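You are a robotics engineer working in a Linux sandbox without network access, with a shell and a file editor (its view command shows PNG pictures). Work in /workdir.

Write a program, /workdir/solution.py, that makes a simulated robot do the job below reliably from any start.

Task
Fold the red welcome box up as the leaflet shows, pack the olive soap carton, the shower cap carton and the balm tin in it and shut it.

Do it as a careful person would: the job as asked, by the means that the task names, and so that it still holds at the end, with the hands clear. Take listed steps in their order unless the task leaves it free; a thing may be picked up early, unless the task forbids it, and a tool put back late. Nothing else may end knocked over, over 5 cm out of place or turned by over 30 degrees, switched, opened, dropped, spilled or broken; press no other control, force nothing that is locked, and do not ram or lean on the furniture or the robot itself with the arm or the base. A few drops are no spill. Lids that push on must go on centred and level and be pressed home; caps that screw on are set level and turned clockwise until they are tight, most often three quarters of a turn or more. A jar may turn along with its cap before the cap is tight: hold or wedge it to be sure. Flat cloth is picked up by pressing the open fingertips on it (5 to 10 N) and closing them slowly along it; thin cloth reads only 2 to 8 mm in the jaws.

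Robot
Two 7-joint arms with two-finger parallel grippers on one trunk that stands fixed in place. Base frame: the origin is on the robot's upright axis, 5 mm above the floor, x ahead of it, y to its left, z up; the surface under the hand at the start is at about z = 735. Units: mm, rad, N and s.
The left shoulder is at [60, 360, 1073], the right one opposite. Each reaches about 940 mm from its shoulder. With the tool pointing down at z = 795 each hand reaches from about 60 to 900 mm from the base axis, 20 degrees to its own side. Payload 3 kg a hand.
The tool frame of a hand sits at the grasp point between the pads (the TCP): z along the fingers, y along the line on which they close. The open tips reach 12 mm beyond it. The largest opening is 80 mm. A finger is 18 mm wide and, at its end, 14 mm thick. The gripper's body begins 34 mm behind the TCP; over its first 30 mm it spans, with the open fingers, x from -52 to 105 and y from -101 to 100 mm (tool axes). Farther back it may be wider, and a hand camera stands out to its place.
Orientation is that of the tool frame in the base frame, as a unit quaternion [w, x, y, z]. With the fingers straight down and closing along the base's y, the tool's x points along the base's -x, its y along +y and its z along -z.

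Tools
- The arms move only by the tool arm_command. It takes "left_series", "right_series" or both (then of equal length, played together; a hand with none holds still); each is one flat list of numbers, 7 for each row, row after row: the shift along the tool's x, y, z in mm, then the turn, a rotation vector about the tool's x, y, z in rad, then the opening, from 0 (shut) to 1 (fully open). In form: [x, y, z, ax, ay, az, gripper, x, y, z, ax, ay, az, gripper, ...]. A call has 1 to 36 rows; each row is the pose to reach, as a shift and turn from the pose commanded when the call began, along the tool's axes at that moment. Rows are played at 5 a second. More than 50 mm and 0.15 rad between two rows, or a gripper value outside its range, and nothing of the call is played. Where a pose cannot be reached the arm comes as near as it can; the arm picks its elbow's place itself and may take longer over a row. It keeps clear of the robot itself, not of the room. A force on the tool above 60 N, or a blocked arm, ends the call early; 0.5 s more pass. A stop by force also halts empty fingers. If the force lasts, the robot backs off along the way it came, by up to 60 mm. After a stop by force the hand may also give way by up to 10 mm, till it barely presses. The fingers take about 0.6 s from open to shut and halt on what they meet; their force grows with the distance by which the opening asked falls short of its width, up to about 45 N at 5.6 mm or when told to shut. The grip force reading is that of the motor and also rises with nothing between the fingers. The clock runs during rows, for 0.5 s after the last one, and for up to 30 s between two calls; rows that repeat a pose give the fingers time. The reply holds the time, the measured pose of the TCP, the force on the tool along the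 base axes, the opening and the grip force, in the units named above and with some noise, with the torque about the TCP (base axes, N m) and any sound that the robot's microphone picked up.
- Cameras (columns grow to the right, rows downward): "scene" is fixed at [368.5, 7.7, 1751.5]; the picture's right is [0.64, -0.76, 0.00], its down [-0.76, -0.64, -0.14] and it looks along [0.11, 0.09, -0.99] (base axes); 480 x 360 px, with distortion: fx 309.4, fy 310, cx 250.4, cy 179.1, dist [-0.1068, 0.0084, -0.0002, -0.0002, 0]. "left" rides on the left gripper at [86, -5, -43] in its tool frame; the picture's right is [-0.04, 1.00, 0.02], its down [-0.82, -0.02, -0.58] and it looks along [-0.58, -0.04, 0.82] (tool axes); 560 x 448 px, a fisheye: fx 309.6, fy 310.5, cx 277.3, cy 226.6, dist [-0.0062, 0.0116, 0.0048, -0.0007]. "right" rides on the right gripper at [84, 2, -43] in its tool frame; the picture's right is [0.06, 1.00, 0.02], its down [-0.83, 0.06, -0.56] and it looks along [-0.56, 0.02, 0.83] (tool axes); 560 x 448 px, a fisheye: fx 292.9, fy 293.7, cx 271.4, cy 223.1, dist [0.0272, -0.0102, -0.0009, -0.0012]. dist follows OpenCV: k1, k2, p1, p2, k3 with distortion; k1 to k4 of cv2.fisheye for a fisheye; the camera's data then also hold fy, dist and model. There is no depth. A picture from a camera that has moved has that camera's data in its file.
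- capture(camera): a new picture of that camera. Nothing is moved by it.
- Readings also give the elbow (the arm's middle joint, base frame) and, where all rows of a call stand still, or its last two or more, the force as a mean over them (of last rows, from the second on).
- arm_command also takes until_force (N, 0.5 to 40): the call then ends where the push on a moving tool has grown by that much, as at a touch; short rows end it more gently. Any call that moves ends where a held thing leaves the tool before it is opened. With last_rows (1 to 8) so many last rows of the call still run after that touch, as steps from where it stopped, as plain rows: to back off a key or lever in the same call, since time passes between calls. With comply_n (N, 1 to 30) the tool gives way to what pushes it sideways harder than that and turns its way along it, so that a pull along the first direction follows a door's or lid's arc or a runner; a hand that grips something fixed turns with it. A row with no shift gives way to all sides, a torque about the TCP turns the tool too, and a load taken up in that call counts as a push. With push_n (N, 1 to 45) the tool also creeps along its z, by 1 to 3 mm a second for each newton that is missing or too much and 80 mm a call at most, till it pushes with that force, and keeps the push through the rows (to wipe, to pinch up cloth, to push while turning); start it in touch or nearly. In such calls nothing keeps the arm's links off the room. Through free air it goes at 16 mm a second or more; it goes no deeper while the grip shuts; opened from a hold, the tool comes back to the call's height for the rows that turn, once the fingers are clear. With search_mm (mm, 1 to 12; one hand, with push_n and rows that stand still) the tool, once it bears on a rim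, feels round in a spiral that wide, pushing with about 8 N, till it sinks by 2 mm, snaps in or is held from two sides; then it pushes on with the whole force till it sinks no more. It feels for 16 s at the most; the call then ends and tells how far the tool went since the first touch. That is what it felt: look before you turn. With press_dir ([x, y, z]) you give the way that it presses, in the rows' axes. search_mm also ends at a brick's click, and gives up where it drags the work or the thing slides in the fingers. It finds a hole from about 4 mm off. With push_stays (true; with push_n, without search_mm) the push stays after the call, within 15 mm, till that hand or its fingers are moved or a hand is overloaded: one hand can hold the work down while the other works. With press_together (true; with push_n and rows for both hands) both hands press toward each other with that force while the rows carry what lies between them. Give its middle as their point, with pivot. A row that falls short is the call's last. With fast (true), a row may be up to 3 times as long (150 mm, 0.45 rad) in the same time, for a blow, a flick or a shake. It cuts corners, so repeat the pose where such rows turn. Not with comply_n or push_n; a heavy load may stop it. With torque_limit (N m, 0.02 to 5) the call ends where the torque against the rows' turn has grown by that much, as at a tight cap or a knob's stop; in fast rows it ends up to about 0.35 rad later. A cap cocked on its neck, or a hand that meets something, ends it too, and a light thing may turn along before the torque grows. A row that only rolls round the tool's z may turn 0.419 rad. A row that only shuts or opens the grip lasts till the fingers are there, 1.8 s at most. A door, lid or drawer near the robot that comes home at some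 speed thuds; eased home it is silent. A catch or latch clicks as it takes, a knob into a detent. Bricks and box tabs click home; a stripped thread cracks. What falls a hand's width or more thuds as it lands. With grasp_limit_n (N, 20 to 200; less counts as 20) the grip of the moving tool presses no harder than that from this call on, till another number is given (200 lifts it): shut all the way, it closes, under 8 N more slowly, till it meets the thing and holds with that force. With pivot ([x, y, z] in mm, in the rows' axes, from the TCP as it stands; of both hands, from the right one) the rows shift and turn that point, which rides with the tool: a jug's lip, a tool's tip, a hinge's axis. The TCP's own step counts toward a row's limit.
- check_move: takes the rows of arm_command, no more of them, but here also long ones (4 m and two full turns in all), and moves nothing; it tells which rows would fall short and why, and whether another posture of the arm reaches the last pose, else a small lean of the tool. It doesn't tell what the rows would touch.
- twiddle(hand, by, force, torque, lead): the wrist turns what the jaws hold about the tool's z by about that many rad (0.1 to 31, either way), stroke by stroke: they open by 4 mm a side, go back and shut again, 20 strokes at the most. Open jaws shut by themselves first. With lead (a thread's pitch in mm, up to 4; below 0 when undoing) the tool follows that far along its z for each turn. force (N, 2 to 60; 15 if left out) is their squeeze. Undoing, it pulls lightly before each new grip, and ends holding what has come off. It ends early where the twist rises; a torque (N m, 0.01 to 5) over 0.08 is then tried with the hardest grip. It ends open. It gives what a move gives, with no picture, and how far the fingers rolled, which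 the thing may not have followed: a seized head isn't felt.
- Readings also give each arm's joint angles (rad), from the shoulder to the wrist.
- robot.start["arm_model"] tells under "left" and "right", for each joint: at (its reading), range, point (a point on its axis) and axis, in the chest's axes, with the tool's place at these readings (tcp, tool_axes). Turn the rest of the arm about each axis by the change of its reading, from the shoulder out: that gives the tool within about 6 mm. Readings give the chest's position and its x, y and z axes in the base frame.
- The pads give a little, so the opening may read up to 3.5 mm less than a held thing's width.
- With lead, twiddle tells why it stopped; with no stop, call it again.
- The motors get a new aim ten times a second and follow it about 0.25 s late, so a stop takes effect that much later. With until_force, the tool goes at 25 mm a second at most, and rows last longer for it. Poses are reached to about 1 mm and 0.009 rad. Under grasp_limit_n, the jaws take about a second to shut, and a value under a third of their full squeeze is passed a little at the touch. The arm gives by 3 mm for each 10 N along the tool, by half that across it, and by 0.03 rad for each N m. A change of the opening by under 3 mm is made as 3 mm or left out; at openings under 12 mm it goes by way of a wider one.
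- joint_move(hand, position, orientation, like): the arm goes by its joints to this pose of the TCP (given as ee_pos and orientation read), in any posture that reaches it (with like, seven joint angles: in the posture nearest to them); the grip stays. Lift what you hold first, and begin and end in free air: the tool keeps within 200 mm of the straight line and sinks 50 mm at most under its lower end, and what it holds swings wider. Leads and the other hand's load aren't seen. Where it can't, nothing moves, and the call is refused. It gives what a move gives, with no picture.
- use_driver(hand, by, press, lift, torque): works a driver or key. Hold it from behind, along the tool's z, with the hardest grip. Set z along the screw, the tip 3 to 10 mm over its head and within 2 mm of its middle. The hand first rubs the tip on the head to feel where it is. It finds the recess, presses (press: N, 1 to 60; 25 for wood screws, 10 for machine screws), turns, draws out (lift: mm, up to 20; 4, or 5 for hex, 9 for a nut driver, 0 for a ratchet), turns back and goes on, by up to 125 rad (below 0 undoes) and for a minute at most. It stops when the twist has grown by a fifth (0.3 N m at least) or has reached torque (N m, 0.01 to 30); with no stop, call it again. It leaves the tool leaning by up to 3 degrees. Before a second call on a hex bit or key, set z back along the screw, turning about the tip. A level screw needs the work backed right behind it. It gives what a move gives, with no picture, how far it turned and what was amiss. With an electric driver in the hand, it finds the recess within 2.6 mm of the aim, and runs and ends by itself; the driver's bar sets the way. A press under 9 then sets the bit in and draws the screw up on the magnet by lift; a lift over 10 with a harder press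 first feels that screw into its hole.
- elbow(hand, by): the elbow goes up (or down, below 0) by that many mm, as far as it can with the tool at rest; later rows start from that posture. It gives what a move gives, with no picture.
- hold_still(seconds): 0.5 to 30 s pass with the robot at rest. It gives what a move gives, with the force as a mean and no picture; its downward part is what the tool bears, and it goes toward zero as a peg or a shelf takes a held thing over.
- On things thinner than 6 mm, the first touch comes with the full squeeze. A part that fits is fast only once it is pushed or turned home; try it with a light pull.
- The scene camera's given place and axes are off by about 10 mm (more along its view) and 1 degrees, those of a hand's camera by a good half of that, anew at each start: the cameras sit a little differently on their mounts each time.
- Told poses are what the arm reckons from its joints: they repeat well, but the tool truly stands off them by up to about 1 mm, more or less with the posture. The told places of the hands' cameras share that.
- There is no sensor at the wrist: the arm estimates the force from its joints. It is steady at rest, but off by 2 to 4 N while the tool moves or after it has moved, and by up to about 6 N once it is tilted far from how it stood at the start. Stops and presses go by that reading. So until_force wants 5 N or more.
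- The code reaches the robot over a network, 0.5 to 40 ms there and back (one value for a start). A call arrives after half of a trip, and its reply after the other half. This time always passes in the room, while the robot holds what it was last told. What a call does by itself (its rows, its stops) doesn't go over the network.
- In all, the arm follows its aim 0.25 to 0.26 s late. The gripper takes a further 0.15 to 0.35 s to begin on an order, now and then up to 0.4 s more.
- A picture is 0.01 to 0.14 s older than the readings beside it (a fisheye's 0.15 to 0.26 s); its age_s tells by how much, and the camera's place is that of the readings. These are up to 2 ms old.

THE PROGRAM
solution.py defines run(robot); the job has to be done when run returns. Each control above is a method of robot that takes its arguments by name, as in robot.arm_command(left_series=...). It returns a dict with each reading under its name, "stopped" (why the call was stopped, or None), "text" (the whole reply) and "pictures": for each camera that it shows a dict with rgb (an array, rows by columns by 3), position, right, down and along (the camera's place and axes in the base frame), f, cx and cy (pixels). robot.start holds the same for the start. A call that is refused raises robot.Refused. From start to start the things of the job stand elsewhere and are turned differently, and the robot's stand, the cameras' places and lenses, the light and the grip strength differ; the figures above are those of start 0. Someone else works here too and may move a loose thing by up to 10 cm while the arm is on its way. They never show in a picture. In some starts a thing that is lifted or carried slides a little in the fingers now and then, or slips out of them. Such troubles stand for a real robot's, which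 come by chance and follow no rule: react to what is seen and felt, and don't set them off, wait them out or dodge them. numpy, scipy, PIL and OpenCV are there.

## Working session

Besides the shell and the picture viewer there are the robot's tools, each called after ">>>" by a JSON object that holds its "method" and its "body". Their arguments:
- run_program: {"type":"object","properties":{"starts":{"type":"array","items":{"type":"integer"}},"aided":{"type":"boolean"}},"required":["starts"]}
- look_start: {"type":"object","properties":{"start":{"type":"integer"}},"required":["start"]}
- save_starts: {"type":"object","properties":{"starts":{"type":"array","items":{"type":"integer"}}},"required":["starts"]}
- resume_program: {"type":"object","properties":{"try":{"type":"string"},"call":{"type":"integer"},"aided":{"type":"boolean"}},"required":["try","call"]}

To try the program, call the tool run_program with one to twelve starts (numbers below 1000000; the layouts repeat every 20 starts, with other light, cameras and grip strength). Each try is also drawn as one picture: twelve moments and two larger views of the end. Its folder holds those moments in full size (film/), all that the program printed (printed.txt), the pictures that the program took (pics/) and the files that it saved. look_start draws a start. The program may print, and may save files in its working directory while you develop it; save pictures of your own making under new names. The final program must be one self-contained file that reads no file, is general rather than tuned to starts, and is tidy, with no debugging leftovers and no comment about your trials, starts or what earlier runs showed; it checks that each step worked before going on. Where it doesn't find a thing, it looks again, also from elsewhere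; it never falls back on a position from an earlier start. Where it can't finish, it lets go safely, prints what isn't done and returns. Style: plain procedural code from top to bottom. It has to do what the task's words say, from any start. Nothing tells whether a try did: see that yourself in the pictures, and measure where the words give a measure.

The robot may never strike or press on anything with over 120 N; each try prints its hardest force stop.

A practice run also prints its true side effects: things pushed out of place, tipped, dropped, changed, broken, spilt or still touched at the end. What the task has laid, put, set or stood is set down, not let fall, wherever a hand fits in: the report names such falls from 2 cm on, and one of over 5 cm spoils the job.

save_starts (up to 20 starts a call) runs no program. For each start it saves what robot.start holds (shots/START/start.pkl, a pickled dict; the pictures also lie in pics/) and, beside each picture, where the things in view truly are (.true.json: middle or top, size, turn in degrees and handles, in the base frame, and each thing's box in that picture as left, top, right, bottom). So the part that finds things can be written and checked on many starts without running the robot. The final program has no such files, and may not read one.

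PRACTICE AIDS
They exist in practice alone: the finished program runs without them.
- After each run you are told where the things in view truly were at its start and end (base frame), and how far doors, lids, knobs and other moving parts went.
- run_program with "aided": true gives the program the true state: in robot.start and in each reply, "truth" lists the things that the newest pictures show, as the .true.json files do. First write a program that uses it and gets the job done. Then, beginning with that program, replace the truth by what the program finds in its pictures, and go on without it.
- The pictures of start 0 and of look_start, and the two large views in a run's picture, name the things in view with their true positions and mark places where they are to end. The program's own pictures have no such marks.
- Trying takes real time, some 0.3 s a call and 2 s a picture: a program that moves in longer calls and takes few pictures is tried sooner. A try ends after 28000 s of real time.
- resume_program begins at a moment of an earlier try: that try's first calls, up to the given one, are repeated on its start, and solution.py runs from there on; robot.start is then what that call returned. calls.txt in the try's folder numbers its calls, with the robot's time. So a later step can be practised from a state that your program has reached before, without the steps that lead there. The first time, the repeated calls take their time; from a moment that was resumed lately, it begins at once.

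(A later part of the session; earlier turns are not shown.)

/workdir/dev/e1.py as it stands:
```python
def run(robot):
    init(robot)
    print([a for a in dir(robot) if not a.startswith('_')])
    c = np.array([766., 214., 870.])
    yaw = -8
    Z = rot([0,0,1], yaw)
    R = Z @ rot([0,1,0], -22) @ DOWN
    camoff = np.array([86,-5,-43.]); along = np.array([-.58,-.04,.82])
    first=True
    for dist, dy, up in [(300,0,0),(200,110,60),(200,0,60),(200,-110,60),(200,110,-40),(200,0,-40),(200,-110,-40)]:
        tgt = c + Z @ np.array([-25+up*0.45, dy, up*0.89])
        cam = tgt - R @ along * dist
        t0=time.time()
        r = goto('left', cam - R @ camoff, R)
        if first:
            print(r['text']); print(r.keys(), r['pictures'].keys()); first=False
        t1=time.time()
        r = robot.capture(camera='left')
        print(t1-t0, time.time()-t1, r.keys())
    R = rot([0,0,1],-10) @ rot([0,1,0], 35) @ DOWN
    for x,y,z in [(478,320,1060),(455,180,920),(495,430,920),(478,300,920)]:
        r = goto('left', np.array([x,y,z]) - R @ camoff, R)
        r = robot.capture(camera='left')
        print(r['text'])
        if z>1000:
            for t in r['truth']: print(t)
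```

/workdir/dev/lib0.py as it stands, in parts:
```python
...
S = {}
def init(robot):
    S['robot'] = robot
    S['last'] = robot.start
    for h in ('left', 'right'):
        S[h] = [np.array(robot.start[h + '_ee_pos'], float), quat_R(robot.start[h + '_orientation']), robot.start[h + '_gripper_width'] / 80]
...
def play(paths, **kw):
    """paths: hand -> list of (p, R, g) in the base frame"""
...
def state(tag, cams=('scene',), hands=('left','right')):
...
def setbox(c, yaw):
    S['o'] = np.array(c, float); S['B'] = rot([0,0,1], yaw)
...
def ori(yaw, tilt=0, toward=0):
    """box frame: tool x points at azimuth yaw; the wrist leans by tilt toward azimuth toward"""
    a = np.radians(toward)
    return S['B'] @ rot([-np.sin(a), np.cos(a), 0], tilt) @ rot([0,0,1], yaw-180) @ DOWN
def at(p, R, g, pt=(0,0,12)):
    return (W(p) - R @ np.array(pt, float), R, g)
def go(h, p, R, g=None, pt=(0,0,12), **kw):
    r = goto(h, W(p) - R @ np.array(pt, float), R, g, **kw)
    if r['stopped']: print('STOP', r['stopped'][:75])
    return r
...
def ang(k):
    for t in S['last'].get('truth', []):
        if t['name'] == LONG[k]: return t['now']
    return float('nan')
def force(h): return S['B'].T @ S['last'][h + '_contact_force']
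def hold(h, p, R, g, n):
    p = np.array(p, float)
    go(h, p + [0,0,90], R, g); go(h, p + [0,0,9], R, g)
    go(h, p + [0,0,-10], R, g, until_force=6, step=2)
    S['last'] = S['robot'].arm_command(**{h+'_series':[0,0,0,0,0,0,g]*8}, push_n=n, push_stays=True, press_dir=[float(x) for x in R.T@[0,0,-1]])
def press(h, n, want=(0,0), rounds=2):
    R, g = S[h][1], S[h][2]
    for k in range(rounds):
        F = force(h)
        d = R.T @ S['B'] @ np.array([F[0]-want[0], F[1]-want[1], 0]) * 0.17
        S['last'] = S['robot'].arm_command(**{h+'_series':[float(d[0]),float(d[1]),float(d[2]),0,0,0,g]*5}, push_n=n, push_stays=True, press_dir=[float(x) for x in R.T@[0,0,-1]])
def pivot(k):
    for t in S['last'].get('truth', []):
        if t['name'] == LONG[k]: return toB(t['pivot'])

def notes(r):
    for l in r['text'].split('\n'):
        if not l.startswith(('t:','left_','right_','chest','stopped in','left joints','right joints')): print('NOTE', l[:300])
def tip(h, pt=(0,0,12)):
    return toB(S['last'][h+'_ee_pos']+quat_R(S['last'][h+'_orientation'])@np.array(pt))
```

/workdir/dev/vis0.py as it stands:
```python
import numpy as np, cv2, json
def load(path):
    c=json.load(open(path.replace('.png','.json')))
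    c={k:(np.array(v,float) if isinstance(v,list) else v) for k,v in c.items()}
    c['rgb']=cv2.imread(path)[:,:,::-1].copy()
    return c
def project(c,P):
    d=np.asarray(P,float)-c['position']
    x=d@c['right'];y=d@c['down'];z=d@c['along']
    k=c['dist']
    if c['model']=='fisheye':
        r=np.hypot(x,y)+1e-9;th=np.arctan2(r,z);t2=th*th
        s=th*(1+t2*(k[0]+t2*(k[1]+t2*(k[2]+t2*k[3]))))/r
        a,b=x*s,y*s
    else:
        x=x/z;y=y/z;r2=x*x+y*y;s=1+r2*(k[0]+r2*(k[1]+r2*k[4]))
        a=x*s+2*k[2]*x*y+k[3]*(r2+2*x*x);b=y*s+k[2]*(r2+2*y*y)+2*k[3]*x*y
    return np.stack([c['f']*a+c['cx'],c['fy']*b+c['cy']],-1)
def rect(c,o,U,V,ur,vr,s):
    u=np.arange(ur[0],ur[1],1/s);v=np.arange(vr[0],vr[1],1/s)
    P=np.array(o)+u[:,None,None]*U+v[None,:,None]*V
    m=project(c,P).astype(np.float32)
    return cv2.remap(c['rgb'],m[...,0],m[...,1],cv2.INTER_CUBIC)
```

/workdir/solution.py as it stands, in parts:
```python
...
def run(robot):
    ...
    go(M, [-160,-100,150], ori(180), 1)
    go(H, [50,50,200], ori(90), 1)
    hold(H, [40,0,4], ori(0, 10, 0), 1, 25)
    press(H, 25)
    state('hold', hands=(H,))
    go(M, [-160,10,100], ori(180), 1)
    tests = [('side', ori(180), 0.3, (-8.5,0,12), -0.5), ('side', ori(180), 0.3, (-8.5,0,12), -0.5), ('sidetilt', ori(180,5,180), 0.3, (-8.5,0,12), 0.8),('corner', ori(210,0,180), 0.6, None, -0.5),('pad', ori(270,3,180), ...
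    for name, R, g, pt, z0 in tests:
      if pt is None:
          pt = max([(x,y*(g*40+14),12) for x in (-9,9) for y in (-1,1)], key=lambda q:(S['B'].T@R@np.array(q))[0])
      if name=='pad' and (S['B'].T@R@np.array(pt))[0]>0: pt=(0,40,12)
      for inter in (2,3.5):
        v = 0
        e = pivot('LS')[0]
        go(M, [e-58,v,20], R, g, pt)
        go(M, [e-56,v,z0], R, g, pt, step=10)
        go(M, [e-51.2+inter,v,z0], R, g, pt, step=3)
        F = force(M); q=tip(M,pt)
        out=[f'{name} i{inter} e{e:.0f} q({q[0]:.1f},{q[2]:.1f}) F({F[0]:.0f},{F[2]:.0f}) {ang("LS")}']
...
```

```bash
cd /workdir; sed -i "s/'stopped in',/'stopped in','stops so',/" dev/lib0.py; grep -v "stops so" runs/015*/printed.txt | head -12 | cut -c1-220
```

```text
STOP stopped in row 7 (left hand): the force on the tool changed by as much as w
hold t=16.6 |  | 1 -2 2 27 0 | l:[43.5,-1.7,16.4] F[-2,0,26] w80.0
side i2 e-85 q(-136.4,0.6) F(-6,4) 0.0 |0.5:0.1 -7,3 |2.2:2.0 -4,-2 |3.5:3.0 -3,-2 |5.8:4.2 -6,-2 |10.1:0.6 1,-2 rel 0.7
STOP stopped in row 3 (right hand): the force on the tool passed its limit at 60
side i3.5 e-84 q(-135.8,0.4) F(-1,-0) 0.0 |1.3:0.5 -3,-1 |3.6:1.2 -3,-1 |5.5:1.2 0,-0 |7.8:1.2 0,0 |10.5:1.2 0,-0 rel 1.3
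side i2 e-81 q(-131.3,0.4) F(-5,3) 1.2 |0.8:1.5 -3,-2 |3.4:1.3 -3,-2 |5.4:1.2 1,-0 |7.6:1.2 0,-0 |10.9:1.2 2,-1 rel 1.3
side i3.5 e-79 q(-128.7,0.7) F(-6,4) 1.2 |1.1:1.4 -3,-2 |2.7:2.8 -2,-1 |5.3:1.1 -0,-0 |7.7:1.1 -1,-1 |10.2:1.1 0,-2 rel 1.2
STOP stopped in row 3 (right hand): the force on the tool passed its limit at 60
sidetilt i2 e-76 q(-128.4,1.7) F(-0,-1) 1.2 |3.1:1.0 -1,-1 |5.2:1.0 -1,-1 |6.8:1.0 -1,-1 |9.4:1.0 -1,0 |11.8:1.0 0,-1 rel 1.1
STOP stopped in row 2 (right hand): the force on the tool passed its limit at 60
sidetilt i3.5 e-72 q(-119.8,2.1) F(-1,2) 0.7 |2.8:0.6 -1,0 |4.5:0.6 0,-0 |6.9:0.6 0,-1 |9.2:0.6 -0,-1 |11.8:0.6 0,-2 rel 0.7
corner i2 e-67 q(-116.3,0.4) F(-2,4) 0.4 |1.3:0.4 -0,-0 |3.4:0.4 0,-1 |5.7:0.4 -0,-1 |7.0:0.4 0,-0 |10.1:0.4 -0,-2 rel 0.5
```

View /workdir/runs/015_start17/film.png

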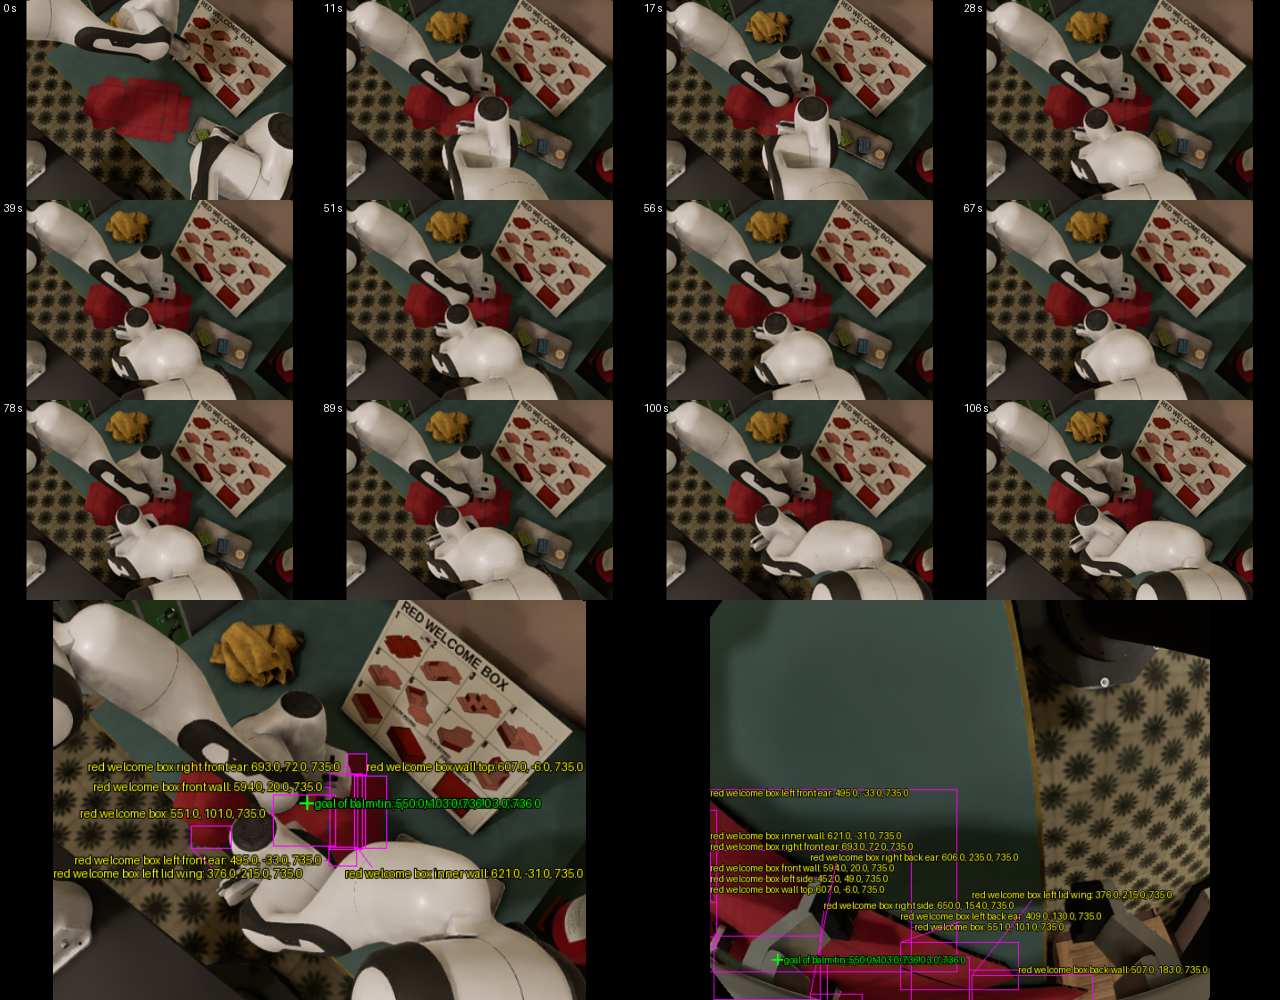

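```bash
cd /workdir; cat > dev/e7.py <<'EOF'
def run(robot):
    init(robot)
    b = [t for t in robot.start['truth'] if t['name']=='red welcome box'][0]
    setbox(b['centre'][:2]+[b['foot_top_z'][0]], b['yaw'])
    H, M = 'left', 'right'
    go(M, [-160,-100,150], ori(180), 1)
    go(H, [50,50,200], ori(90), 1)
    hold(H, [50,0,4], ori(0, 10, 0), 1, 35)
    press(H, 35)
    state('hold', hands=(H,))
    go(M, [-160,10,100], ori(180), 1)
    tests = [('side', ori(180), 0.3, (-8.5,0,12), 0.0)]
    for name, R, g, pt, z0 in tests:
      for inter, n in ((2.5,10),(2.5,3),(4,10),(4,3),(6,10),(6,3),(8,10),(8,3)):
        v = 0
        e = pivot('LS')[0]
        go(M, [e-58,v,4], R, g, pt)
        go(M, [e-55,v,z0], R, g, pt, step=1.2)
        go(M, [e-51.2+inter,v,z0], R, g, pt, step=2)
        F = force(M); q=tip(M,pt)
        out=[f'{name} i{inter} n{n} e{e:.0f} q({q[0]:.1f},{q[2]:.1f}) F({F[0]:.0f},{F[2]:.0f}) {ang("LS")}']
        for dz in (5,12):
            go(M, [e-51.2+inter+dz*dz/100,v,z0+dz], R, g, pt, step=7.2/n)
            F = force(M); q=tip(M,pt)
            out.append(f'|{q[2]:.1f}:{ang("LS")*0.894:.1f} {F[0]:.0f},{F[2]:.0f}')
        S['last']=robot.hold_still(seconds=2); F = force(M);out.append(f'|2s {ang("LS")*0.894:.1f} {F[0]:.0f},{F[2]:.0f}')
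        go(M, [e-58,v,10], R, g, pt)
        print(' '.join(out), 'rel', ang('LS'), force(H).round())
EOF
cat dev/lib0.py dev/e7.py > solution.py
```

```text
(no output)
```

>>> {"method": "run_program", "body": {"starts": [17], "aided": true}}

```text
start 17: the program ran to its end; ended at 104 s after 66 calls; force stops 0; side effects: welcome box is still touched; picture: runs/016_start17/film.png
truly, at the start (base frame, mm): red welcome box middle [519.0, 93.0, 735.0], turned 27.0 degrees; olive soap carton middle [540.0, -169.0, 747.0], turned -122.0 degrees; red welcome box inside top [519.0, 94.0, 736.0], turned 27.0 degrees; shower cap carton middle [556.0, -250.0, 747.0], turned -154.0 degrees; balm tin middle [564.0, -320.0, 747.0], turned 75.0 degrees; red welcome box right side middle [619.0, 144.0, 735.0], turned to -0.0 degrees (shut 90.0, open 0.0); red welcome box right front ear middle [661.0, 61.0, 735.0], turned to -0.0 degrees (shut 90.0, open 0.0); red welcome box right back ear middle [578.0, 225.0, 735.0], turned to 0.0 degrees (shut 90.0, open 0.0); red welcome box front wall middle [561.0, 11.0, 735.0], turned to -0.0 degrees (shut 90.0, open 0.0); red welcome box wall top middle [574.0, -15.0, 735.0], turned to -0.0 degrees (shut 90.0, open 0.0); box leaflet middle [842.0, -53.0, 866.0], turned -104.0 degrees; red welcome box inner wall middle [587.0, -41.0, 735.0], turned to 0.0 degrees (shut 90.0, open 0.0); red welcome box back wall middle [478.0, 175.0, 735.0], turned to -0.0 degrees (shut 90.0, open 0.0); toiletries tray middle [567.0, -232.0, 740.0], turned -173.0 degrees; red welcome box right lid wing middle [527.0, 301.0, 735.0], turned to 0.0 degrees (shut 90.0, open 0.0); red welcome box left side middle [419.0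, 42.0, 735.0], turned to -0.0 degrees (shut 90.0, open 0.0)
truly, at the end (base frame, mm): red welcome box middle [528.0, 94.0, 735.0], turned 27.0 degrees; olive soap carton middle [540.0, -169.0, 747.0], turned -122.0 degrees; red welcome box inside top [527.0, 96.0, 736.0], turned 27.0 degrees; shower cap carton middle [556.0, -250.0, 747.0], turned -154.0 degrees; balm tin middle [564.0, -320.0, 747.0], turned 75.0 degrees; red welcome box left side middle [428.0, 43.0, 735.0], turned to 0.6 degrees (shut 90.0, open 0.0); red welcome box right side middle [627.0, 145.0, 735.0], turned to 0.0 degrees (shut 90.0, open 0.0); red welcome box left back ear middle [386.0, 125.0, 735.0], turned to 0.0 degrees (shut 90.0, open 0.0); red welcome box left front ear middle [470.0, -39.0, 735.0], turned to 0.0 degrees (shut 90.0, open 0.0); red welcome box front wall middle [570.0, 12.0, 735.0], turned to 0.0 degrees (shut 90.0, open 0.0); red welcome box back wall middle [486.0, 176.0, 735.0], turned to 0.0 degrees (shut 90.0, open 0.0); red welcome box right front ear middle [669.0, 63.0, 735.0], turned to -0.0 degrees (shut 90.0, open 0.0); red welcome box right back ear middle [586.0, 227.0, 735.0], turned to 0.0 degrees (shut 90.0, open 0.0); red welcome box wall top middle [583.0, -14.0, 735.0], turned to -0.0 degrees (shut 90.0, open 0.0); red welcome box inner wall middle [596.0, -39.0, 735.0], turned to -0.0 degrees (shut 90.0, open 0.0); red welcome box lid middle [446.0, 254.0, 735.0], turned to -0.0 degrees (shut 90.0, open 0.0)
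truly, parts that move: red welcome box right side turns from 90 (shut) to 0 (open) degrees: -0 at the start, -0 to -0 on the way, 0 at the end; red welcome box right front ear turns from 90 (shut) to 0 (open) degrees: -0 at the start, -0 to -0 on the way, -0 at the end; red welcome box right back ear turns from 90 (shut) to 0 (open) degrees: 0 at the start, 0 to 0 on the way, 0 at the end; red welcome box front wall turns from 90 (shut) to 0 (open) degrees: -0 at the start, -0 to -0 on the way, 0 at the end; red welcome box wall top turns from 90 (shut) to 0 (open) degrees: -0 at the start, -0 to -0 on the way, -0 at the end; red welcome box inner wall turns from 90 (shut) to 0 (open) degrees: 0 at the start, 0 to 0 on the way, -0 at the end; red welcome box back wall turns from 90 (shut) to 0 (open) degrees: -0 at the start, -0 to -0 on the way, 0 at the end; red welcome box right lid wing turns from 90 (shut) to 0 (open) degrees: 0 at the start, 0 to 0 on the way, 0 at the end
STOP stopped in row 7 (left hand): the force on the tool changed by as much as w
hold t=16.4 |  | 3 -3 2 27 0 | l:[54.2,-2.9,16.3] F[-3,2,35] w80.0
side i2.5 n10 e-84 q(-135.3,0.4) F(-7,4) -0.0 |3.5:2.8 -5,-2 |12.2:0.6 1,-2 |2s 0.6 1,-2 rel 0.7 [-2.  1. 35.]
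side i2.5 n3 e-83 q(-135.0,0.3) F(-10,6) 0.7 |2.6:2.7 -6,-1 |12.5:0.6 -0,-1 |2s 0.6 -0,-1 rel 0.7 [-0.  1. 33.]
side i4 n10 e-83 q(-134.8,0.6) F(-12,7) 0.6 |2.8:3.0 -9,-0 |12.3:0.6 -0,-1 |2s 0.6 -0,-1 rel 0.7 [ 0. -1. 34.]
side i4 n3 e-83 q(-134.5,0.6) F(-13,5) 0.7 |2.4:2.6 -9,-2 |12.0:0.5 -1,-1 |2s 0.5 -1,-1 rel 0.6 [ 0. -0. 36.]
side i6 n10 e-82 q(-134.0,0.6) F(-16,9) 0.5 |2.2:2.2 -11,-0 |11.5:0.5 1,-1 |2s 0.5 1,-1 rel 0.6 [ 3. -1. 35.]
side i6 n3 e-81 q(-132.5,0.5) F(-18,8) 0.6 |2.1:2.2 -14,-1 |11.6:0.5 0,0 |2s 0.5 0,0 rel 0.6 [ 4. -2. 34.]
side i8 n10 e-80 q(-132.0,0.4) F(-23,11) 0.5 |2.2:2.1 -18,0 |11.9:0.6 0,-1 |2s 0.6 1,-1 rel 0.7 [ 7. -1. 35.]
side i8 n3 e-79 q(-130.1,0.5) F(-25,9) 0.7 |1.9:1.7 -18,-1 |11.7:0.5 -1,-1 |2s 0.5 -1,-1 rel 0.6 [ 7. -1. 36.]
```

```bash
cd /workdir; python3 - <<'EOF'
s=open('dev/e7.py').read()
s=s.replace("((2.5,10),(2.5,3),(4,10),(4,3),(6,10),(6,3),(8,10),(8,3))","((4,7),(7,7))").replace("(5,12)","(3,4,5,6,7,8,9,10,11,12,14,16)")
s=s.replace("0.0)]","0.0), ('tilt', ori(180,5,180), 0.3, (-8.5,0,12), 1.4), ('corner', ori(215), 0.3, None, 0.0), ('closed', ori(180), 0.0, (-8.5,0,12), 0.0)]")
s=s.replace("      for inter","""      if pt is None:
          pt = max([(x,y*(g*40+13),12) for x in (-8.5,8.5) for y in (-1,1)], key=lambda q:(S['B'].T@R@np.array(q))[0])
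      for inter""")
open('dev/e7.py','w').write(s)
EOF
cat dev/lib0.py dev/e7.py > solution.py
```

```text
(no output)
```

>>> {"method": "run_program", "body": {"starts": [17], "aided": true}}

```text
start 17: the program ran to its end; ended at 159 s after 146 calls; force stops 0; side effects: welcome box is still touched; picture: runs/017_start17/film.png
truly, at the start (base frame, mm): red welcome box middle [519.0, 93.0, 735.0], turned 27.0 degrees; olive soap carton middle [540.0, -169.0, 747.0], turned -122.0 degrees; red welcome box inside top [519.0, 94.0, 736.0], turned 27.0 degrees; shower cap carton middle [556.0, -250.0, 747.0], turned -154.0 degrees; balm tin middle [564.0, -320.0, 747.0], turned 75.0 degrees; red welcome box right side middle [619.0, 144.0, 735.0], turned to -0.0 degrees (shut 90.0, open 0.0); red welcome box right front ear middle [661.0, 61.0, 735.0], turned to -0.0 degrees (shut 90.0, open 0.0); red welcome box right back ear middle [578.0, 225.0, 735.0], turned to 0.0 degrees (shut 90.0, open 0.0); red welcome box front wall middle [561.0, 11.0, 735.0], turned to -0.0 degrees (shut 90.0, open 0.0); red welcome box wall top middle [574.0, -15.0, 735.0], turned to -0.0 degrees (shut 90.0, open 0.0); box leaflet middle [842.0, -53.0, 866.0], turned -104.0 degrees; red welcome box inner wall middle [587.0, -41.0, 735.0], turned to 0.0 degrees (shut 90.0, open 0.0); red welcome box back wall middle [478.0, 175.0, 735.0], turned to -0.0 degrees (shut 90.0, open 0.0); toiletries tray middle [567.0, -232.0, 740.0], turned -173.0 degrees; red welcome box right lid wing middle [527.0, 301.0, 735.0], turned to 0.0 degrees (shut 90.0, open 0.0); red welcome box left side middle [419.0, 42.0, 735.0], turned to -0.0 degrees (shut 90.0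, open 0.0)
truly, at the end (base frame, mm): red welcome box middle [527.0, 93.0, 735.0], turned 27.0 degrees; olive soap carton middle [540.0, -169.0, 747.0], turned -122.0 degrees; red welcome box inside top [526.0, 95.0, 736.0], turned 27.0 degrees; shower cap carton middle [556.0, -250.0, 747.0], turned -154.0 degrees; balm tin middle [564.0, -320.0, 747.0], turned 75.0 degrees; red welcome box left side middle [427.0, 42.0, 735.0], turned to 0.8 degrees (shut 90.0, open 0.0); red welcome box right side middle [626.0, 144.0, 735.0], turned to 0.0 degrees (shut 90.0, open 0.0); red welcome box left back ear middle [385.0, 124.0, 735.0], turned to 0.1 degrees (shut 90.0, open 0.0); red welcome box left front ear middle [469.0, -40.0, 735.0], turned to 0.0 degrees (shut 90.0, open 0.0); red welcome box front wall middle [569.0, 11.0, 735.0], turned to 0.0 degrees (shut 90.0, open 0.0); red welcome box back wall middle [485.0, 176.0, 735.0], turned to 0.0 degrees (shut 90.0, open 0.0); red welcome box right front ear middle [668.0, 62.0, 735.0], turned to -0.0 degrees (shut 90.0, open 0.0); red welcome box right back ear middle [585.0, 226.0, 735.0], turned to 0.0 degrees (shut 90.0, open 0.0); red welcome box wall top middle [582.0, -14.0, 735.0], turned to -0.0 degrees (shut 90.0, open 0.0); red welcome box inner wall middle [595.0, -40.0, 735.0], turned to -0.0 degrees (shut 90.0, open 0.0); red welcome box lid middle [445.0, 253.0, 735.0], turned to -0.0 degrees (shut 90.0, open 0.0)
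truly, parts that move: red welcome box right side turns from 90 (shut) to 0 (open) degrees: -0 at the start, -0 to -0 on the way, 0 at the end; red welcome box right front ear turns from 90 (shut) to 0 (open) degrees: -0 at the start, -0 to -0 on the way, -0 at the end; red welcome box right back ear turns from 90 (shut) to 0 (open) degrees: 0 at the start, 0 to 0 on the way, 0 at the end; red welcome box front wall turns from 90 (shut) to 0 (open) degrees: -0 at the start, -0 to -0 on the way, 0 at the end; red welcome box wall top turns from 90 (shut) to 0 (open) degrees: -0 at the start, -0 to -0 on the way, -0 at the end; red welcome box inner wall turns from 90 (shut) to 0 (open) degrees: 0 at the start, 0 to 0 on the way, -0 at the end; red welcome box back wall turns from 90 (shut) to 0 (open) degrees: -0 at the start, -0 to -0 on the way, 0 at the end; red welcome box right lid wing turns from 90 (shut) to 0 (open) degrees: 0 at the start, 0 to 0 on the way, 0 at the end
STOP stopped in row 7 (left hand): the force on the tool changed by as much as w
hold t=16.4 |  | 3 -3 2 27 0 | l:[54.2,-2.9,16.3] F[-3,2,35] w80.0
side i4 n7 e-84 q(-135.3,0.4) F(-11,5) -0.0 |1.4:0.7 -8,-1 |1.9:1.3 -8,-0 |2.2:2.0 -8,-1 |3.4:3.0 -8,-1 |5.1:4.0 -7,-1 |5.5:4.4 -7,-1 |9.0:0.6 -0,-1 |10.3:0.6 0,-2 |10.5:0.6 -0,-2 |11.8:0.6 0,-2 |13.6:0.6 -0,-1 |15.7:0.6 0,-0 |2s 0.6 -0,-0 rel 0.7 [ 0. -1. 33.]
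side i7 n7 e-83 q(-134.1,0.5) F(-18,8) 0.6 |0.7:0.6 -14,0 |1.4:1.5 -13,-0 |2.3:2.4 -12,-0 |2.9:3.1 -13,0 |3.8:3.8 -12,-1 |4.9:4.9 -13,0 |5.7:4.9 -12,-0 |7.1:5.0 -13,-0 |10.2:0.5 -0,-1 |11.7:0.5 1,-0 |13.5:0.5 1,-0 |15.3:0.5 1,-1 |2s 0.5 1,-1 rel 0.6 [ 4. -1. 33.]
tilt i4 n7 e-81 q(-132.5,1.8) F(-10,5) 0.6 |2.5:0.5 -9,-1 |3.1:0.5 -9,-1 |5.6:0.0 -1,-1 |7.3:0.0 -1,-0 |8.3:0.0 -1,-0 |8.7:0.0 -0,-0 |10.9:0.0 -0,-2 |10.9:0.0 -0,-2 |12.7:0.0 0,-1 |12.7:0.0 0,-1 |15.2:0.0 0,-1 |17.1:0.0 0,-1 |2s 0.0 0,-1 rel 0.0 [ 4. -1. 34.]
tilt i7 n7 e-81 q(-132.6,1.8) F(-18,9) -0.0 |1.8:-0.0 -15,1 |2.5:0.5 -15,-1 |3.5:0.7 -13,-1 |7.6:0.4 -1,-0 |7.7:0.4 -1,-0 |9.3:0.4 -1,-2 |10.7:0.4 0,-1 |11.5:0.4 0,-2 |11.9:0.4 1,-1 |13.6:0.4 0,-1 |14.9:0.4 -0,-2 |16.8:0.4 -1,-2 |2s 0.4 -1,-2 rel 0.4 [ 5. -0. 36.]
corner i4 n7 e-81 q(-132.1,0.4) F(-12,6) 0.3 |0.6:0.4 -10,-1 |2.3:2.1 -8,-1 |2.5:2.3 -9,-1 |3.5:3.6 -10,-1 |4.9:4.8 -10,-2 |6.3:6.1 -9,-2 |6.4:6.3 -8,-3 |7.4:7.5 -8,-3 |8.3:8.3 -9,-3 |9.4:9.4 -8,-4 |10.7:10.8 -9,-3 |12.9:12.9 -9,-4 |2s 13.0 -9,-4 rel 0.1 [ 5.  0. 35.]
corner i7 n7 e-80 q(-131.4,0.4) F(-19,8) 0.0 |0.4:0.0 -16,1 |0.7:0.4 -15,-1 |1.7:1.2 -15,-0 |3.3:3.0 -15,0 |4.1:3.7 -15,0 |4.6:4.3 -14,0 |6.9:6.6 -12,-0 |7.6:7.3 -12,-1 |8.3:8.0 -12,-2 |8.9:8.7 -12,-2 |11.0:10.8 -13,-2 |12.8:13.1 -13,-1 |2s 13.1 -13,-1 rel 0.0 [ 7. -0. 36.]
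closed i4 n7 e-80 q(-131.2,0.6) F(-10,6) -0.0 |0.8:0.3 -10,-0 |1.9:1.4 -11,-1 |2.9:2.4 -10,-2 |3.9:3.4 -10,-2 |4.9:3.8 -10,-1 |5.9:4.7 -9,-2 |9.5:0.7 1,0 |10.1:0.7 -0,0 |10.9:0.7 -0,-0 |12.1:0.7 -0,0 |14.1:0.7 0,0 |15.8:0.7 0,0 |2s 0.7 0,0 rel 0.8 [ 6. -0. 35.]
closed i7 n7 e-80 q(-130.9,0.5) F(-20,8) 0.8 |0.5:0.7 -16,0 |1.0:1.3 -16,-1 |2.2:2.2 -15,-1 |2.8:3.0 -16,-1 |3.7:3.8 -15,-1 |5.2:4.6 -15,-1 |5.4:4.8 -15,-1 |9.9:0.7 -0,-1 |10.3:0.7 -0,0 |12.5:0.7 -1,-1 |13.9:0.7 -0,-1 |16.0:0.7 -0,-1 |2s 0.7 -0,-1 rel 0.8 [ 7. -1. 35.]
```

```bash
cd /workdir; cat > dev/e8.py <<'EOF'
def run(robot):
    init(robot)
    b = [t for t in robot.start['truth'] if t['name']=='red welcome box'][0]
    setbox(b['centre'][:2]+[b['foot_top_z'][0]], b['yaw'])
    H, M = 'left', 'right'
    go(M, [-160,-100,150], ori(180), 1)
    go(H, [50,50,200], ori(90), 1)
    hold(H, [75,30,6], ori(30, 25, 30), 0.6, 30)
    press(H, 30)
    state('hold', hands=(H,))
    R, g, z0, v = ori(215), 0.0, 0, -40
    pt = max([(x,y*(g*40+13),12) for x in (-8.5,8.5) for y in (-1,1)], key=lambda q:(S['B'].T@R@np.array(q))[0])
    e = pivot('LS')[0]; inter=5
    go(M, [e-58,v,60], R, g, pt)
    go(M, [e-58,v,4], R, g, pt, step=20)
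    go(M, [e-55,v,z0], R, g, pt, step=1.2)
    go(M, [e-51.2+inter,v,z0], R, g, pt, step=2)
    def P(a):
        a=np.radians(a); r=51.2-inter
        return at([e-r*np.cos(a), v, z0+(r+1.5)*np.sin(a)], R, g, pt)
    for a0 in range(0,90,10):
        play({M:[P(a) for a in np.linspace(a0,a0+10,5)[1:]]})
        print(a0+10, ang('LS'), force(M).round(1), tip(M,pt).round(1))
    robot.capture(camera='scene')
    go(M, [e,v,70], R, g, pt, step=10)
    print('rel', ang('LS'))
    R = ori(180, 30, 180); pt=(-8.5,0,12)
    go(M, [e-60,v,70], R, g, pt)
    go(M, [e-60,v,20], R, g, pt)
    for an in [90,100,110,120,130,140,150]:
        def Q(an):
            a = np.radians(an); r=40
            return at([e-r*np.cos(a)-1.5*np.sin(a), v, 2+r*np.sin(a)-1.5*np.cos(a)], R, g, pt)
        play({M:[Q(a) for a in np.arange(30,an+1,10)]}); a1=ang('LS'); F=force(M); robot.capture(camera='scene')
        play({M:[Q(a) for a in np.arange(an,29,-10)]}); a2=ang('LS')
        S['last']=robot.hold_still(seconds=5)
        print(an, a1, F.round(1), a2, ang('LS'))
    S['last']=robot.hold_still(seconds=30); state('wait', hands=())
EOF
cat dev/lib0.py dev/e8.py > solution.py
```

```text
(no output)
```

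>>> {"method": "run_program", "body": {"starts": [17], "aided": true}}

```text
start 17: the program ran to its end; ended at 143 s after 56 calls; force stops 0; side effects: welcome box is still touched; welcome box right side is still touched; picture: runs/018_start17/film.png
truly, at the start (base frame, mm): red welcome box middle [519.0, 93.0, 735.0], turned 27.0 degrees; olive soap carton middle [540.0, -169.0, 747.0], turned -122.0 degrees; red welcome box inside top [519.0, 94.0, 736.0], turned 27.0 degrees; shower cap carton middle [556.0, -250.0, 747.0], turned -154.0 degrees; balm tin middle [564.0, -320.0, 747.0], turned 75.0 degrees; red welcome box right side middle [619.0, 144.0, 735.0], turned to -0.0 degrees (shut 90.0, open 0.0); red welcome box right front ear middle [661.0, 61.0, 735.0], turned to -0.0 degrees (shut 90.0, open 0.0); red welcome box right back ear middle [578.0, 225.0, 735.0], turned to 0.0 degrees (shut 90.0, open 0.0); red welcome box front wall middle [561.0, 11.0, 735.0], turned to -0.0 degrees (shut 90.0, open 0.0); red welcome box wall top middle [574.0, -15.0, 735.0], turned to -0.0 degrees (shut 90.0, open 0.0); box leaflet middle [842.0, -53.0, 866.0], turned -104.0 degrees; red welcome box inner wall middle [587.0, -41.0, 735.0], turned to 0.0 degrees (shut 90.0, open 0.0); red welcome box back wall middle [478.0, 175.0, 735.0], turned to -0.0 degrees (shut 90.0, open 0.0); toiletries tray middle [567.0, -232.0, 740.0], turned -173.0 degrees; red welcome box right lid wing middle [527.0, 301.0, 735.0], turned to 0.0 degrees (shut 90.0, open 0.0); red welcome box left side middle [419.0, 42.0, 735.0], turned to -0.0 degrees (shut 90.0, open 0.0)
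truly, at the end (base frame, mm): red welcome box middle [524.0, 93.0, 735.0], turned 27.0 degrees; olive soap carton middle [540.0, -169.0, 747.0], turned -122.0 degrees; red welcome box inside top [523.0, 95.0, 736.0], turned 27.0 degrees; shower cap carton middle [556.0, -250.0, 747.0], turned -154.0 degrees; balm tin middle [564.0, -320.0, 747.0], turned 75.0 degrees; red welcome box right side middle [623.0, 144.0, 735.0], turned to 0.0 degrees (shut 90.0, open 0.0); red welcome box left side middle [441.0, 51.0, 760.0], turned to 74.9 degrees (shut 90.0, open 0.0); red welcome box left front ear middle [481.0, -33.0, 759.0], turned to -4.8 degrees (shut 90.0, open 0.0); red welcome box right back ear middle [581.0, 226.0, 735.0], turned to 0.1 degrees (shut 90.0, open 0.0); red welcome box back wall middle [482.0, 175.0, 735.0], turned to 0.0 degrees (shut 90.0, open 0.0); red welcome box right front ear middle [665.0, 62.0, 735.0], turned to 0.0 degrees (shut 90.0, open 0.0); red welcome box left back ear middle [397.0, 131.0, 759.0], turned to -4.8 degrees (shut 90.0, open 0.0); red welcome box front wall middle [566.0, 11.0, 735.0], turned to -0.0 degrees (shut 90.0, open 0.0); red welcome box right lid wing middle [530.0, 301.0, 735.0], turned to 0.2 degrees (shut 90.0, open 0.0); red welcome box wall top middle [579.0, -15.0, 735.0], turned to -0.0 degrees (shut 90.0, open 0.0); red welcome box lid middle [442.0, 253.0, 735.0], turned to -0.0 degrees (shut 90.0, open 0.0)
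truly, parts that move: red welcome box right side turns from 90 (shut) to 0 (open) degrees: -0 at the start, -0 to 0.5 on the way, 0 at the end; red welcome box right front ear turns from 90 (shut) to 0 (open) degrees: -0 at the start, -0 to -0 on the way, 0 at the end; red welcome box right back ear turns from 90 (shut) to 0 (open) degrees: 0 at the start, 0 to 0.1 on the way, 0.1 at the end; red welcome box front wall turns from 90 (shut) to 0 (open) degrees: -0 at the start, -0 to -0 on the way, -0 at the end; red welcome box wall top turns from 90 (shut) to 0 (open) degrees: -0 at the start, -0 to -0 on the way, -0 at the end; red welcome box inner wall turns from 90 (shut) to 0 (open) degrees: 0 at the start, 0 to 0 on the way, -0 at the end; red welcome box back wall turns from 90 (shut) to 0 (open) degrees: -0 at the start, -0 to 0.2 on the way, 0 at the end; red welcome box right lid wing turns from 90 (shut) to 0 (open) degrees: 0 at the start, 0 to 0.2 on the way, 0.2 at the end
STOP stopped in row 6 (left hand): the force on the tool changed by as much as w
hold t=15.4 |  | 2 -1 2 27 0 | l:[81.0,31.1,17.8] F[-2,-1,30] w48.1
10 6.6 [-5.1 -2.8 -1.9] [-133.   -41.5    6.3]
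20 13.2 [-6.5 -2.4 -1.5] [-131.4  -42.    14. ]
30 24.4 [-7.7 -1.9 -2.1] [-128.1  -41.8   21.4]
40 35.6 [-7.  -2.9  0.2] [-123.1  -41.8   29.7]
50 44.9 [-9.6 -3.4  2.4] [-117.4  -41.8   36. ]
60 56.0 [-8.  -2.5  4.7] [-110.2  -41.5   42. ]
70 68.1 [-4.9 -1.5  3. ] [-101.6  -40.6   45.4]
80 78.5 [-3.4 -0.7  2.2] [-93.1 -40.2  47. ]
90 87.7 [-2.8 -0.4  2. ] [-85.3 -40.3  47.7]
rel 42.6
90 86.3 [-4.1  0.8 -1.7] 44.3 44.3
100 97.0 [-3.6 -0.5 -0.2] 48.1 48.1
110 106.9 [-4.4  0.8  0.1] 52.8 52.8
120 116.5 [-4.2 -0.1  0.1] 58.0 58.0
130 126.4 [-3.6  1.8  1.5] 63.6 63.6
140 135.8 [-5.3 -0.7  3.8] 69.4 69.4
150 142.7 [-8.7  0.5  8.4] 74.9 74.9
wait t=143.3 | LS=75 LFE=-5 LBE=-5 | 4 -2 2 27 0 |
```

```bash
cd /workdir; python3 - <<'EOF'
s=open('dev/e8.py').read()
s=s.replace("for an in [90,100,110,120,130,140,150]:","for an,dw in [(95,0),(95,0),(95,0),(95,5),(95,30),(95,90),(95,0),(125,0),(125,0),(125,30),(125,120),(125,0)]:")
s=s.replace("; robot.capture(camera='scene')\n        play","""
        for k in range(0,dw,30): S['last']=robot.hold_still(seconds=min(30,dw))
        F2=force(M); a1b=ang('LS')
        play""").replace("print(an, a1, F.round(1),","print(an, dw, a1, a1b, F.round(1), F2.round(1),").replace("        print(a0+10","        #print(a0+10")
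open('dev/e8b.py','w').write(s)
EOF
cat dev/lib0.py dev/e8b.py > solution.py
```

```text
(no output)
```

>>> {"method": "run_program", "body": {"starts": [37], "aided": true}}

```text
start 37: the program ran to its end; ended at 468 s after 74 calls; force stops 0; side effects: welcome box is still touched; welcome box back is still touched; welcome box right side is still touched; picture: runs/019_start37/film.png
truly, at the start (base frame, mm): red welcome box middle [519.0, 93.0, 735.0], turned 27.0 degrees; olive soap carton middle [540.0, -169.0, 747.0], turned -122.0 degrees; red welcome box inside top [519.0, 94.0, 736.0], turned 27.0 degrees; shower cap carton middle [556.0, -250.0, 747.0], turned -154.0 degrees; balm tin middle [564.0, -320.0, 747.0], turned 75.0 degrees; fire extinguisher middle [668.0, -548.0, 900.0], turned 172.0 degrees; red welcome box back wall middle [478.0, 175.0, 735.0], turned to -0.0 degrees (shut 90.0, open 0.0); red welcome box right back ear middle [578.0, 225.0, 735.0], turned to 0.0 degrees (shut 90.0, open 0.0); red welcome box right side middle [619.0, 144.0, 735.0], turned to -0.0 degrees (shut 90.0, open 0.0); red welcome box right lid wing middle [527.0, 301.0, 735.0], turned to 0.0 degrees (shut 90.0, open 0.0); red welcome box lid middle [438.0, 253.0, 735.0], turned to -0.0 degrees (shut 90.0, open 0.0); red welcome box front wall middle [561.0, 11.0, 735.0], turned to -0.0 degrees (shut 90.0, open 0.0); red welcome box right front ear middle [661.0, 61.0, 735.0], turned to -0.0 degrees (shut 90.0, open 0.0); toiletries tray middle [567.0, -232.0, 740.0], turned -173.0 degrees; red welcome box left back ear middle [378.0, 124.0, 735.0], turned to 0.0 degrees (shut 90.0, open 0.0); red welcome box left side middle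 [419.0, 42.0, 735.0], turned to -0.0 degrees (shut 90.0, open 0.0)
truly, at the end (base frame, mm): red welcome box middle [523.0, 93.0, 735.0], turned 27.0 degrees; olive soap carton middle [540.0, -169.0, 747.0], turned -122.0 degrees; red welcome box inside top [522.0, 94.0, 736.0], turned 27.0 degrees; shower cap carton middle [556.0, -250.0, 747.0], turned -154.0 degrees; balm tin middle [564.0, -320.0, 747.0], turned 75.0 degrees; red welcome box right side middle [623.0, 144.0, 735.0], turned to 0.0 degrees (shut 90.0, open 0.0); red welcome box left side middle [438.0, 49.0, 759.0], turned to 68.0 degrees (shut 90.0, open 0.0); red welcome box left front ear middle [480.0, -33.0, 758.0], turned to 0.0 degrees (shut 90.0, open 0.0); red welcome box right back ear middle [581.0, 226.0, 735.0], turned to 0.1 degrees (shut 90.0, open 0.0); red welcome box back wall middle [481.0, 175.0, 735.0], turned to 0.0 degrees (shut 90.0, open 0.0); red welcome box right front ear middle [665.0, 62.0, 735.0], turned to -0.0 degrees (shut 90.0, open 0.0); red welcome box left back ear middle [396.0, 130.0, 758.0], turned to 0.0 degrees (shut 90.0, open 0.0); red welcome box front wall middle [566.0, 11.0, 735.0], turned to -0.0 degrees (shut 90.0, open 0.0); red welcome box right lid wing middle [529.0, 301.0, 735.0], turned to 0.1 degrees (shut 90.0, open 0.0); red welcome box wall top middle [579.0, -15.0, 735.0], turned to -0.0 degrees (shut 90.0, open 0.0); red welcome box lid middle [441.0, 252.0, 735.0], turned to -0.0 degrees (shut 90.0, open 0.0)
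truly, parts that move: red welcome box back wall turns from 90 (shut) to 0 (open) degrees: -0 at the start, -0 to -0 on the way, 0 at the end; red welcome box right back ear turns from 90 (shut) to 0 (open) degrees: 0 at the start, 0 to 0.1 on the way, 0.1 at the end; red welcome box right side turns from 90 (shut) to 0 (open) degrees: -0 at the start, -0 to 0.1 on the way, 0 at the end; red welcome box right lid wing turns from 90 (shut) to 0 (open) degrees: 0 at the start, 0 to 0.1 on the way, 0.1 at the end; red welcome box lid turns from 90 (shut) to 0 (open) degrees: -0 at the start, -0 to -0 on the way, -0 at the end; red welcome box front wall turns from 90 (shut) to 0 (open) degrees: -0 at the start, -0 to -0 on the way, -0 at the end; red welcome box right front ear turns from 90 (shut) to 0 (open) degrees: -0 at the start, -0 to -0 on the way, -0 at the end; red welcome box left back ear turns from 90 (shut) to 0 (open) degrees: 0 at the start, 0 to 0 on the way, 0 at the end
STOP stopped in row 7 (left hand): the force on the tool changed by as much as w
hold t=16.1 |  | 2 -1 2 27 0 | l:[80.7,31.3,17.7] F[-2,2,31] w48.1
rel 42.7
95 0 86.7 86.7 [-5.7  0.5 -3. ] [-5.7  0.5 -3. ] 44.8 44.8
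95 0 86.4 86.4 [-4.  -0.6 -1.7] [-4.  -0.6 -1.7] 46.0 46.0
95 0 86.6 86.6 [-3.7 -0.9 -2.1] [-3.7 -0.9 -2.1] 46.9 46.9
95 5 87.0 87.0 [-3.6 -1.3  0.6] [-3.7 -1.6  0.7] 48.8 48.8
95 30 87.2 87.2 [-4.4  0.2 -3.5] [-1.6  0.9 -2.7] 49.2 49.2
95 90 87.8 87.5 [-3.9  0.2  1.5] [-3.4 -0.2  1.5] 49.6 49.6
95 0 86.7 86.7 [-2.1 -1.3  0.2] [-2.1 -1.3  0.2] 49.7 49.7
125 0 117.8 117.8 [-5.6  0.3  1. ] [-5.6  0.3  1. ] 59.1 59.1
125 0 116.7 116.7 [-4.  -2.1 -0.4] [-4.  -2.1 -0.4] 61.6 61.6
125 30 117.0 116.9 [-3.4 -0.6 -0.6] [-3.3 -0.3 -0.2] 67.5 67.5
125 120 117.2 117.0 [-1.2  0.8  1.1] [-1.1  0.3  1.6] 67.8 67.8
125 0 117.9 117.9 [-3.1 -2.9  1.4] [-3.1 -2.9  1.4] 68.0 68.0
wait t=467.6 | LS=68 | 4 -2 2 27 0 |
```

```bash
cd /workdir; cat > dev/maps.py <<'EOF'
import sys; sys.path.insert(0,'dev')
from vis0 import *
import pickle
def truth(i):
    T={}
    for c in ['scene','left','right']:
        for t in json.load(open(f'shots/{i}/pics/000_{c}.true.json'))['things']: T[t['name']]=t
    return T
if __name__=='__main__':
  out=[]
  for i in range(20):
    d=pickle.load(open(f'shots/{i}/start.pkl','rb'));T=truth(i)
    z=T['red welcome box']['foot_top_z'][0];s=0.32
    im=rect(d['pictures']['scene'],[0,0,z],np.array([-1.,0,0]),np.array([0,-1.,0]),(-1000,-50),(-750,450),s)[:,:,::-1].copy()
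    im=cv2.convertScaleAbs(im,alpha=1.4)
    px=lambda x,y:(int((750-y)*s),int((1000-x)*s))
    for x in range(100,1000,100):
        for y in range(-400,750,100): cv2.circle(im,px(x,y),2 if (x==500 or y==0) else 1,(255,255,255),-1)
    cv2.circle(im,px(60,-360),int(780*s),(0,255,255),1)
    cv2.putText(im,str(i),(5,20),0,0.7,(0,255,255),2)
    out.append(im)
  cv2.imwrite('tmp/a.png',np.vstack([np.hstack(out[r*5:r*5+5]) for r in range(4)]))
EOF
python3 dev/maps.py; for g in egl osmesa; do MUJOCO_GL=$g python3 -c "
import mujoco
m=mujoco.MjModel.from_xml_string('<mujoco><worldbody><geom size=\"1\"/></worldbody></mujoco>')
r=mujoco.Renderer(m);print('ok')" 2>&1 | tail -1; done; which gcc cc
```

```text
AttributeError: 'NoneType' object has no attribute 'eglQueryString'
AttributeError: 'NoneType' object has no attribute 'glGetError'which: no gcc in (/usr/local/sbin:/usr/local/bin:/usr/sbin:/usr/bin:/sbin:/bin)
which: no cc in (/usr/local/sbin:/usr/local/bin:/usr/sbin:/usr/bin:/sbin:/bin)
```

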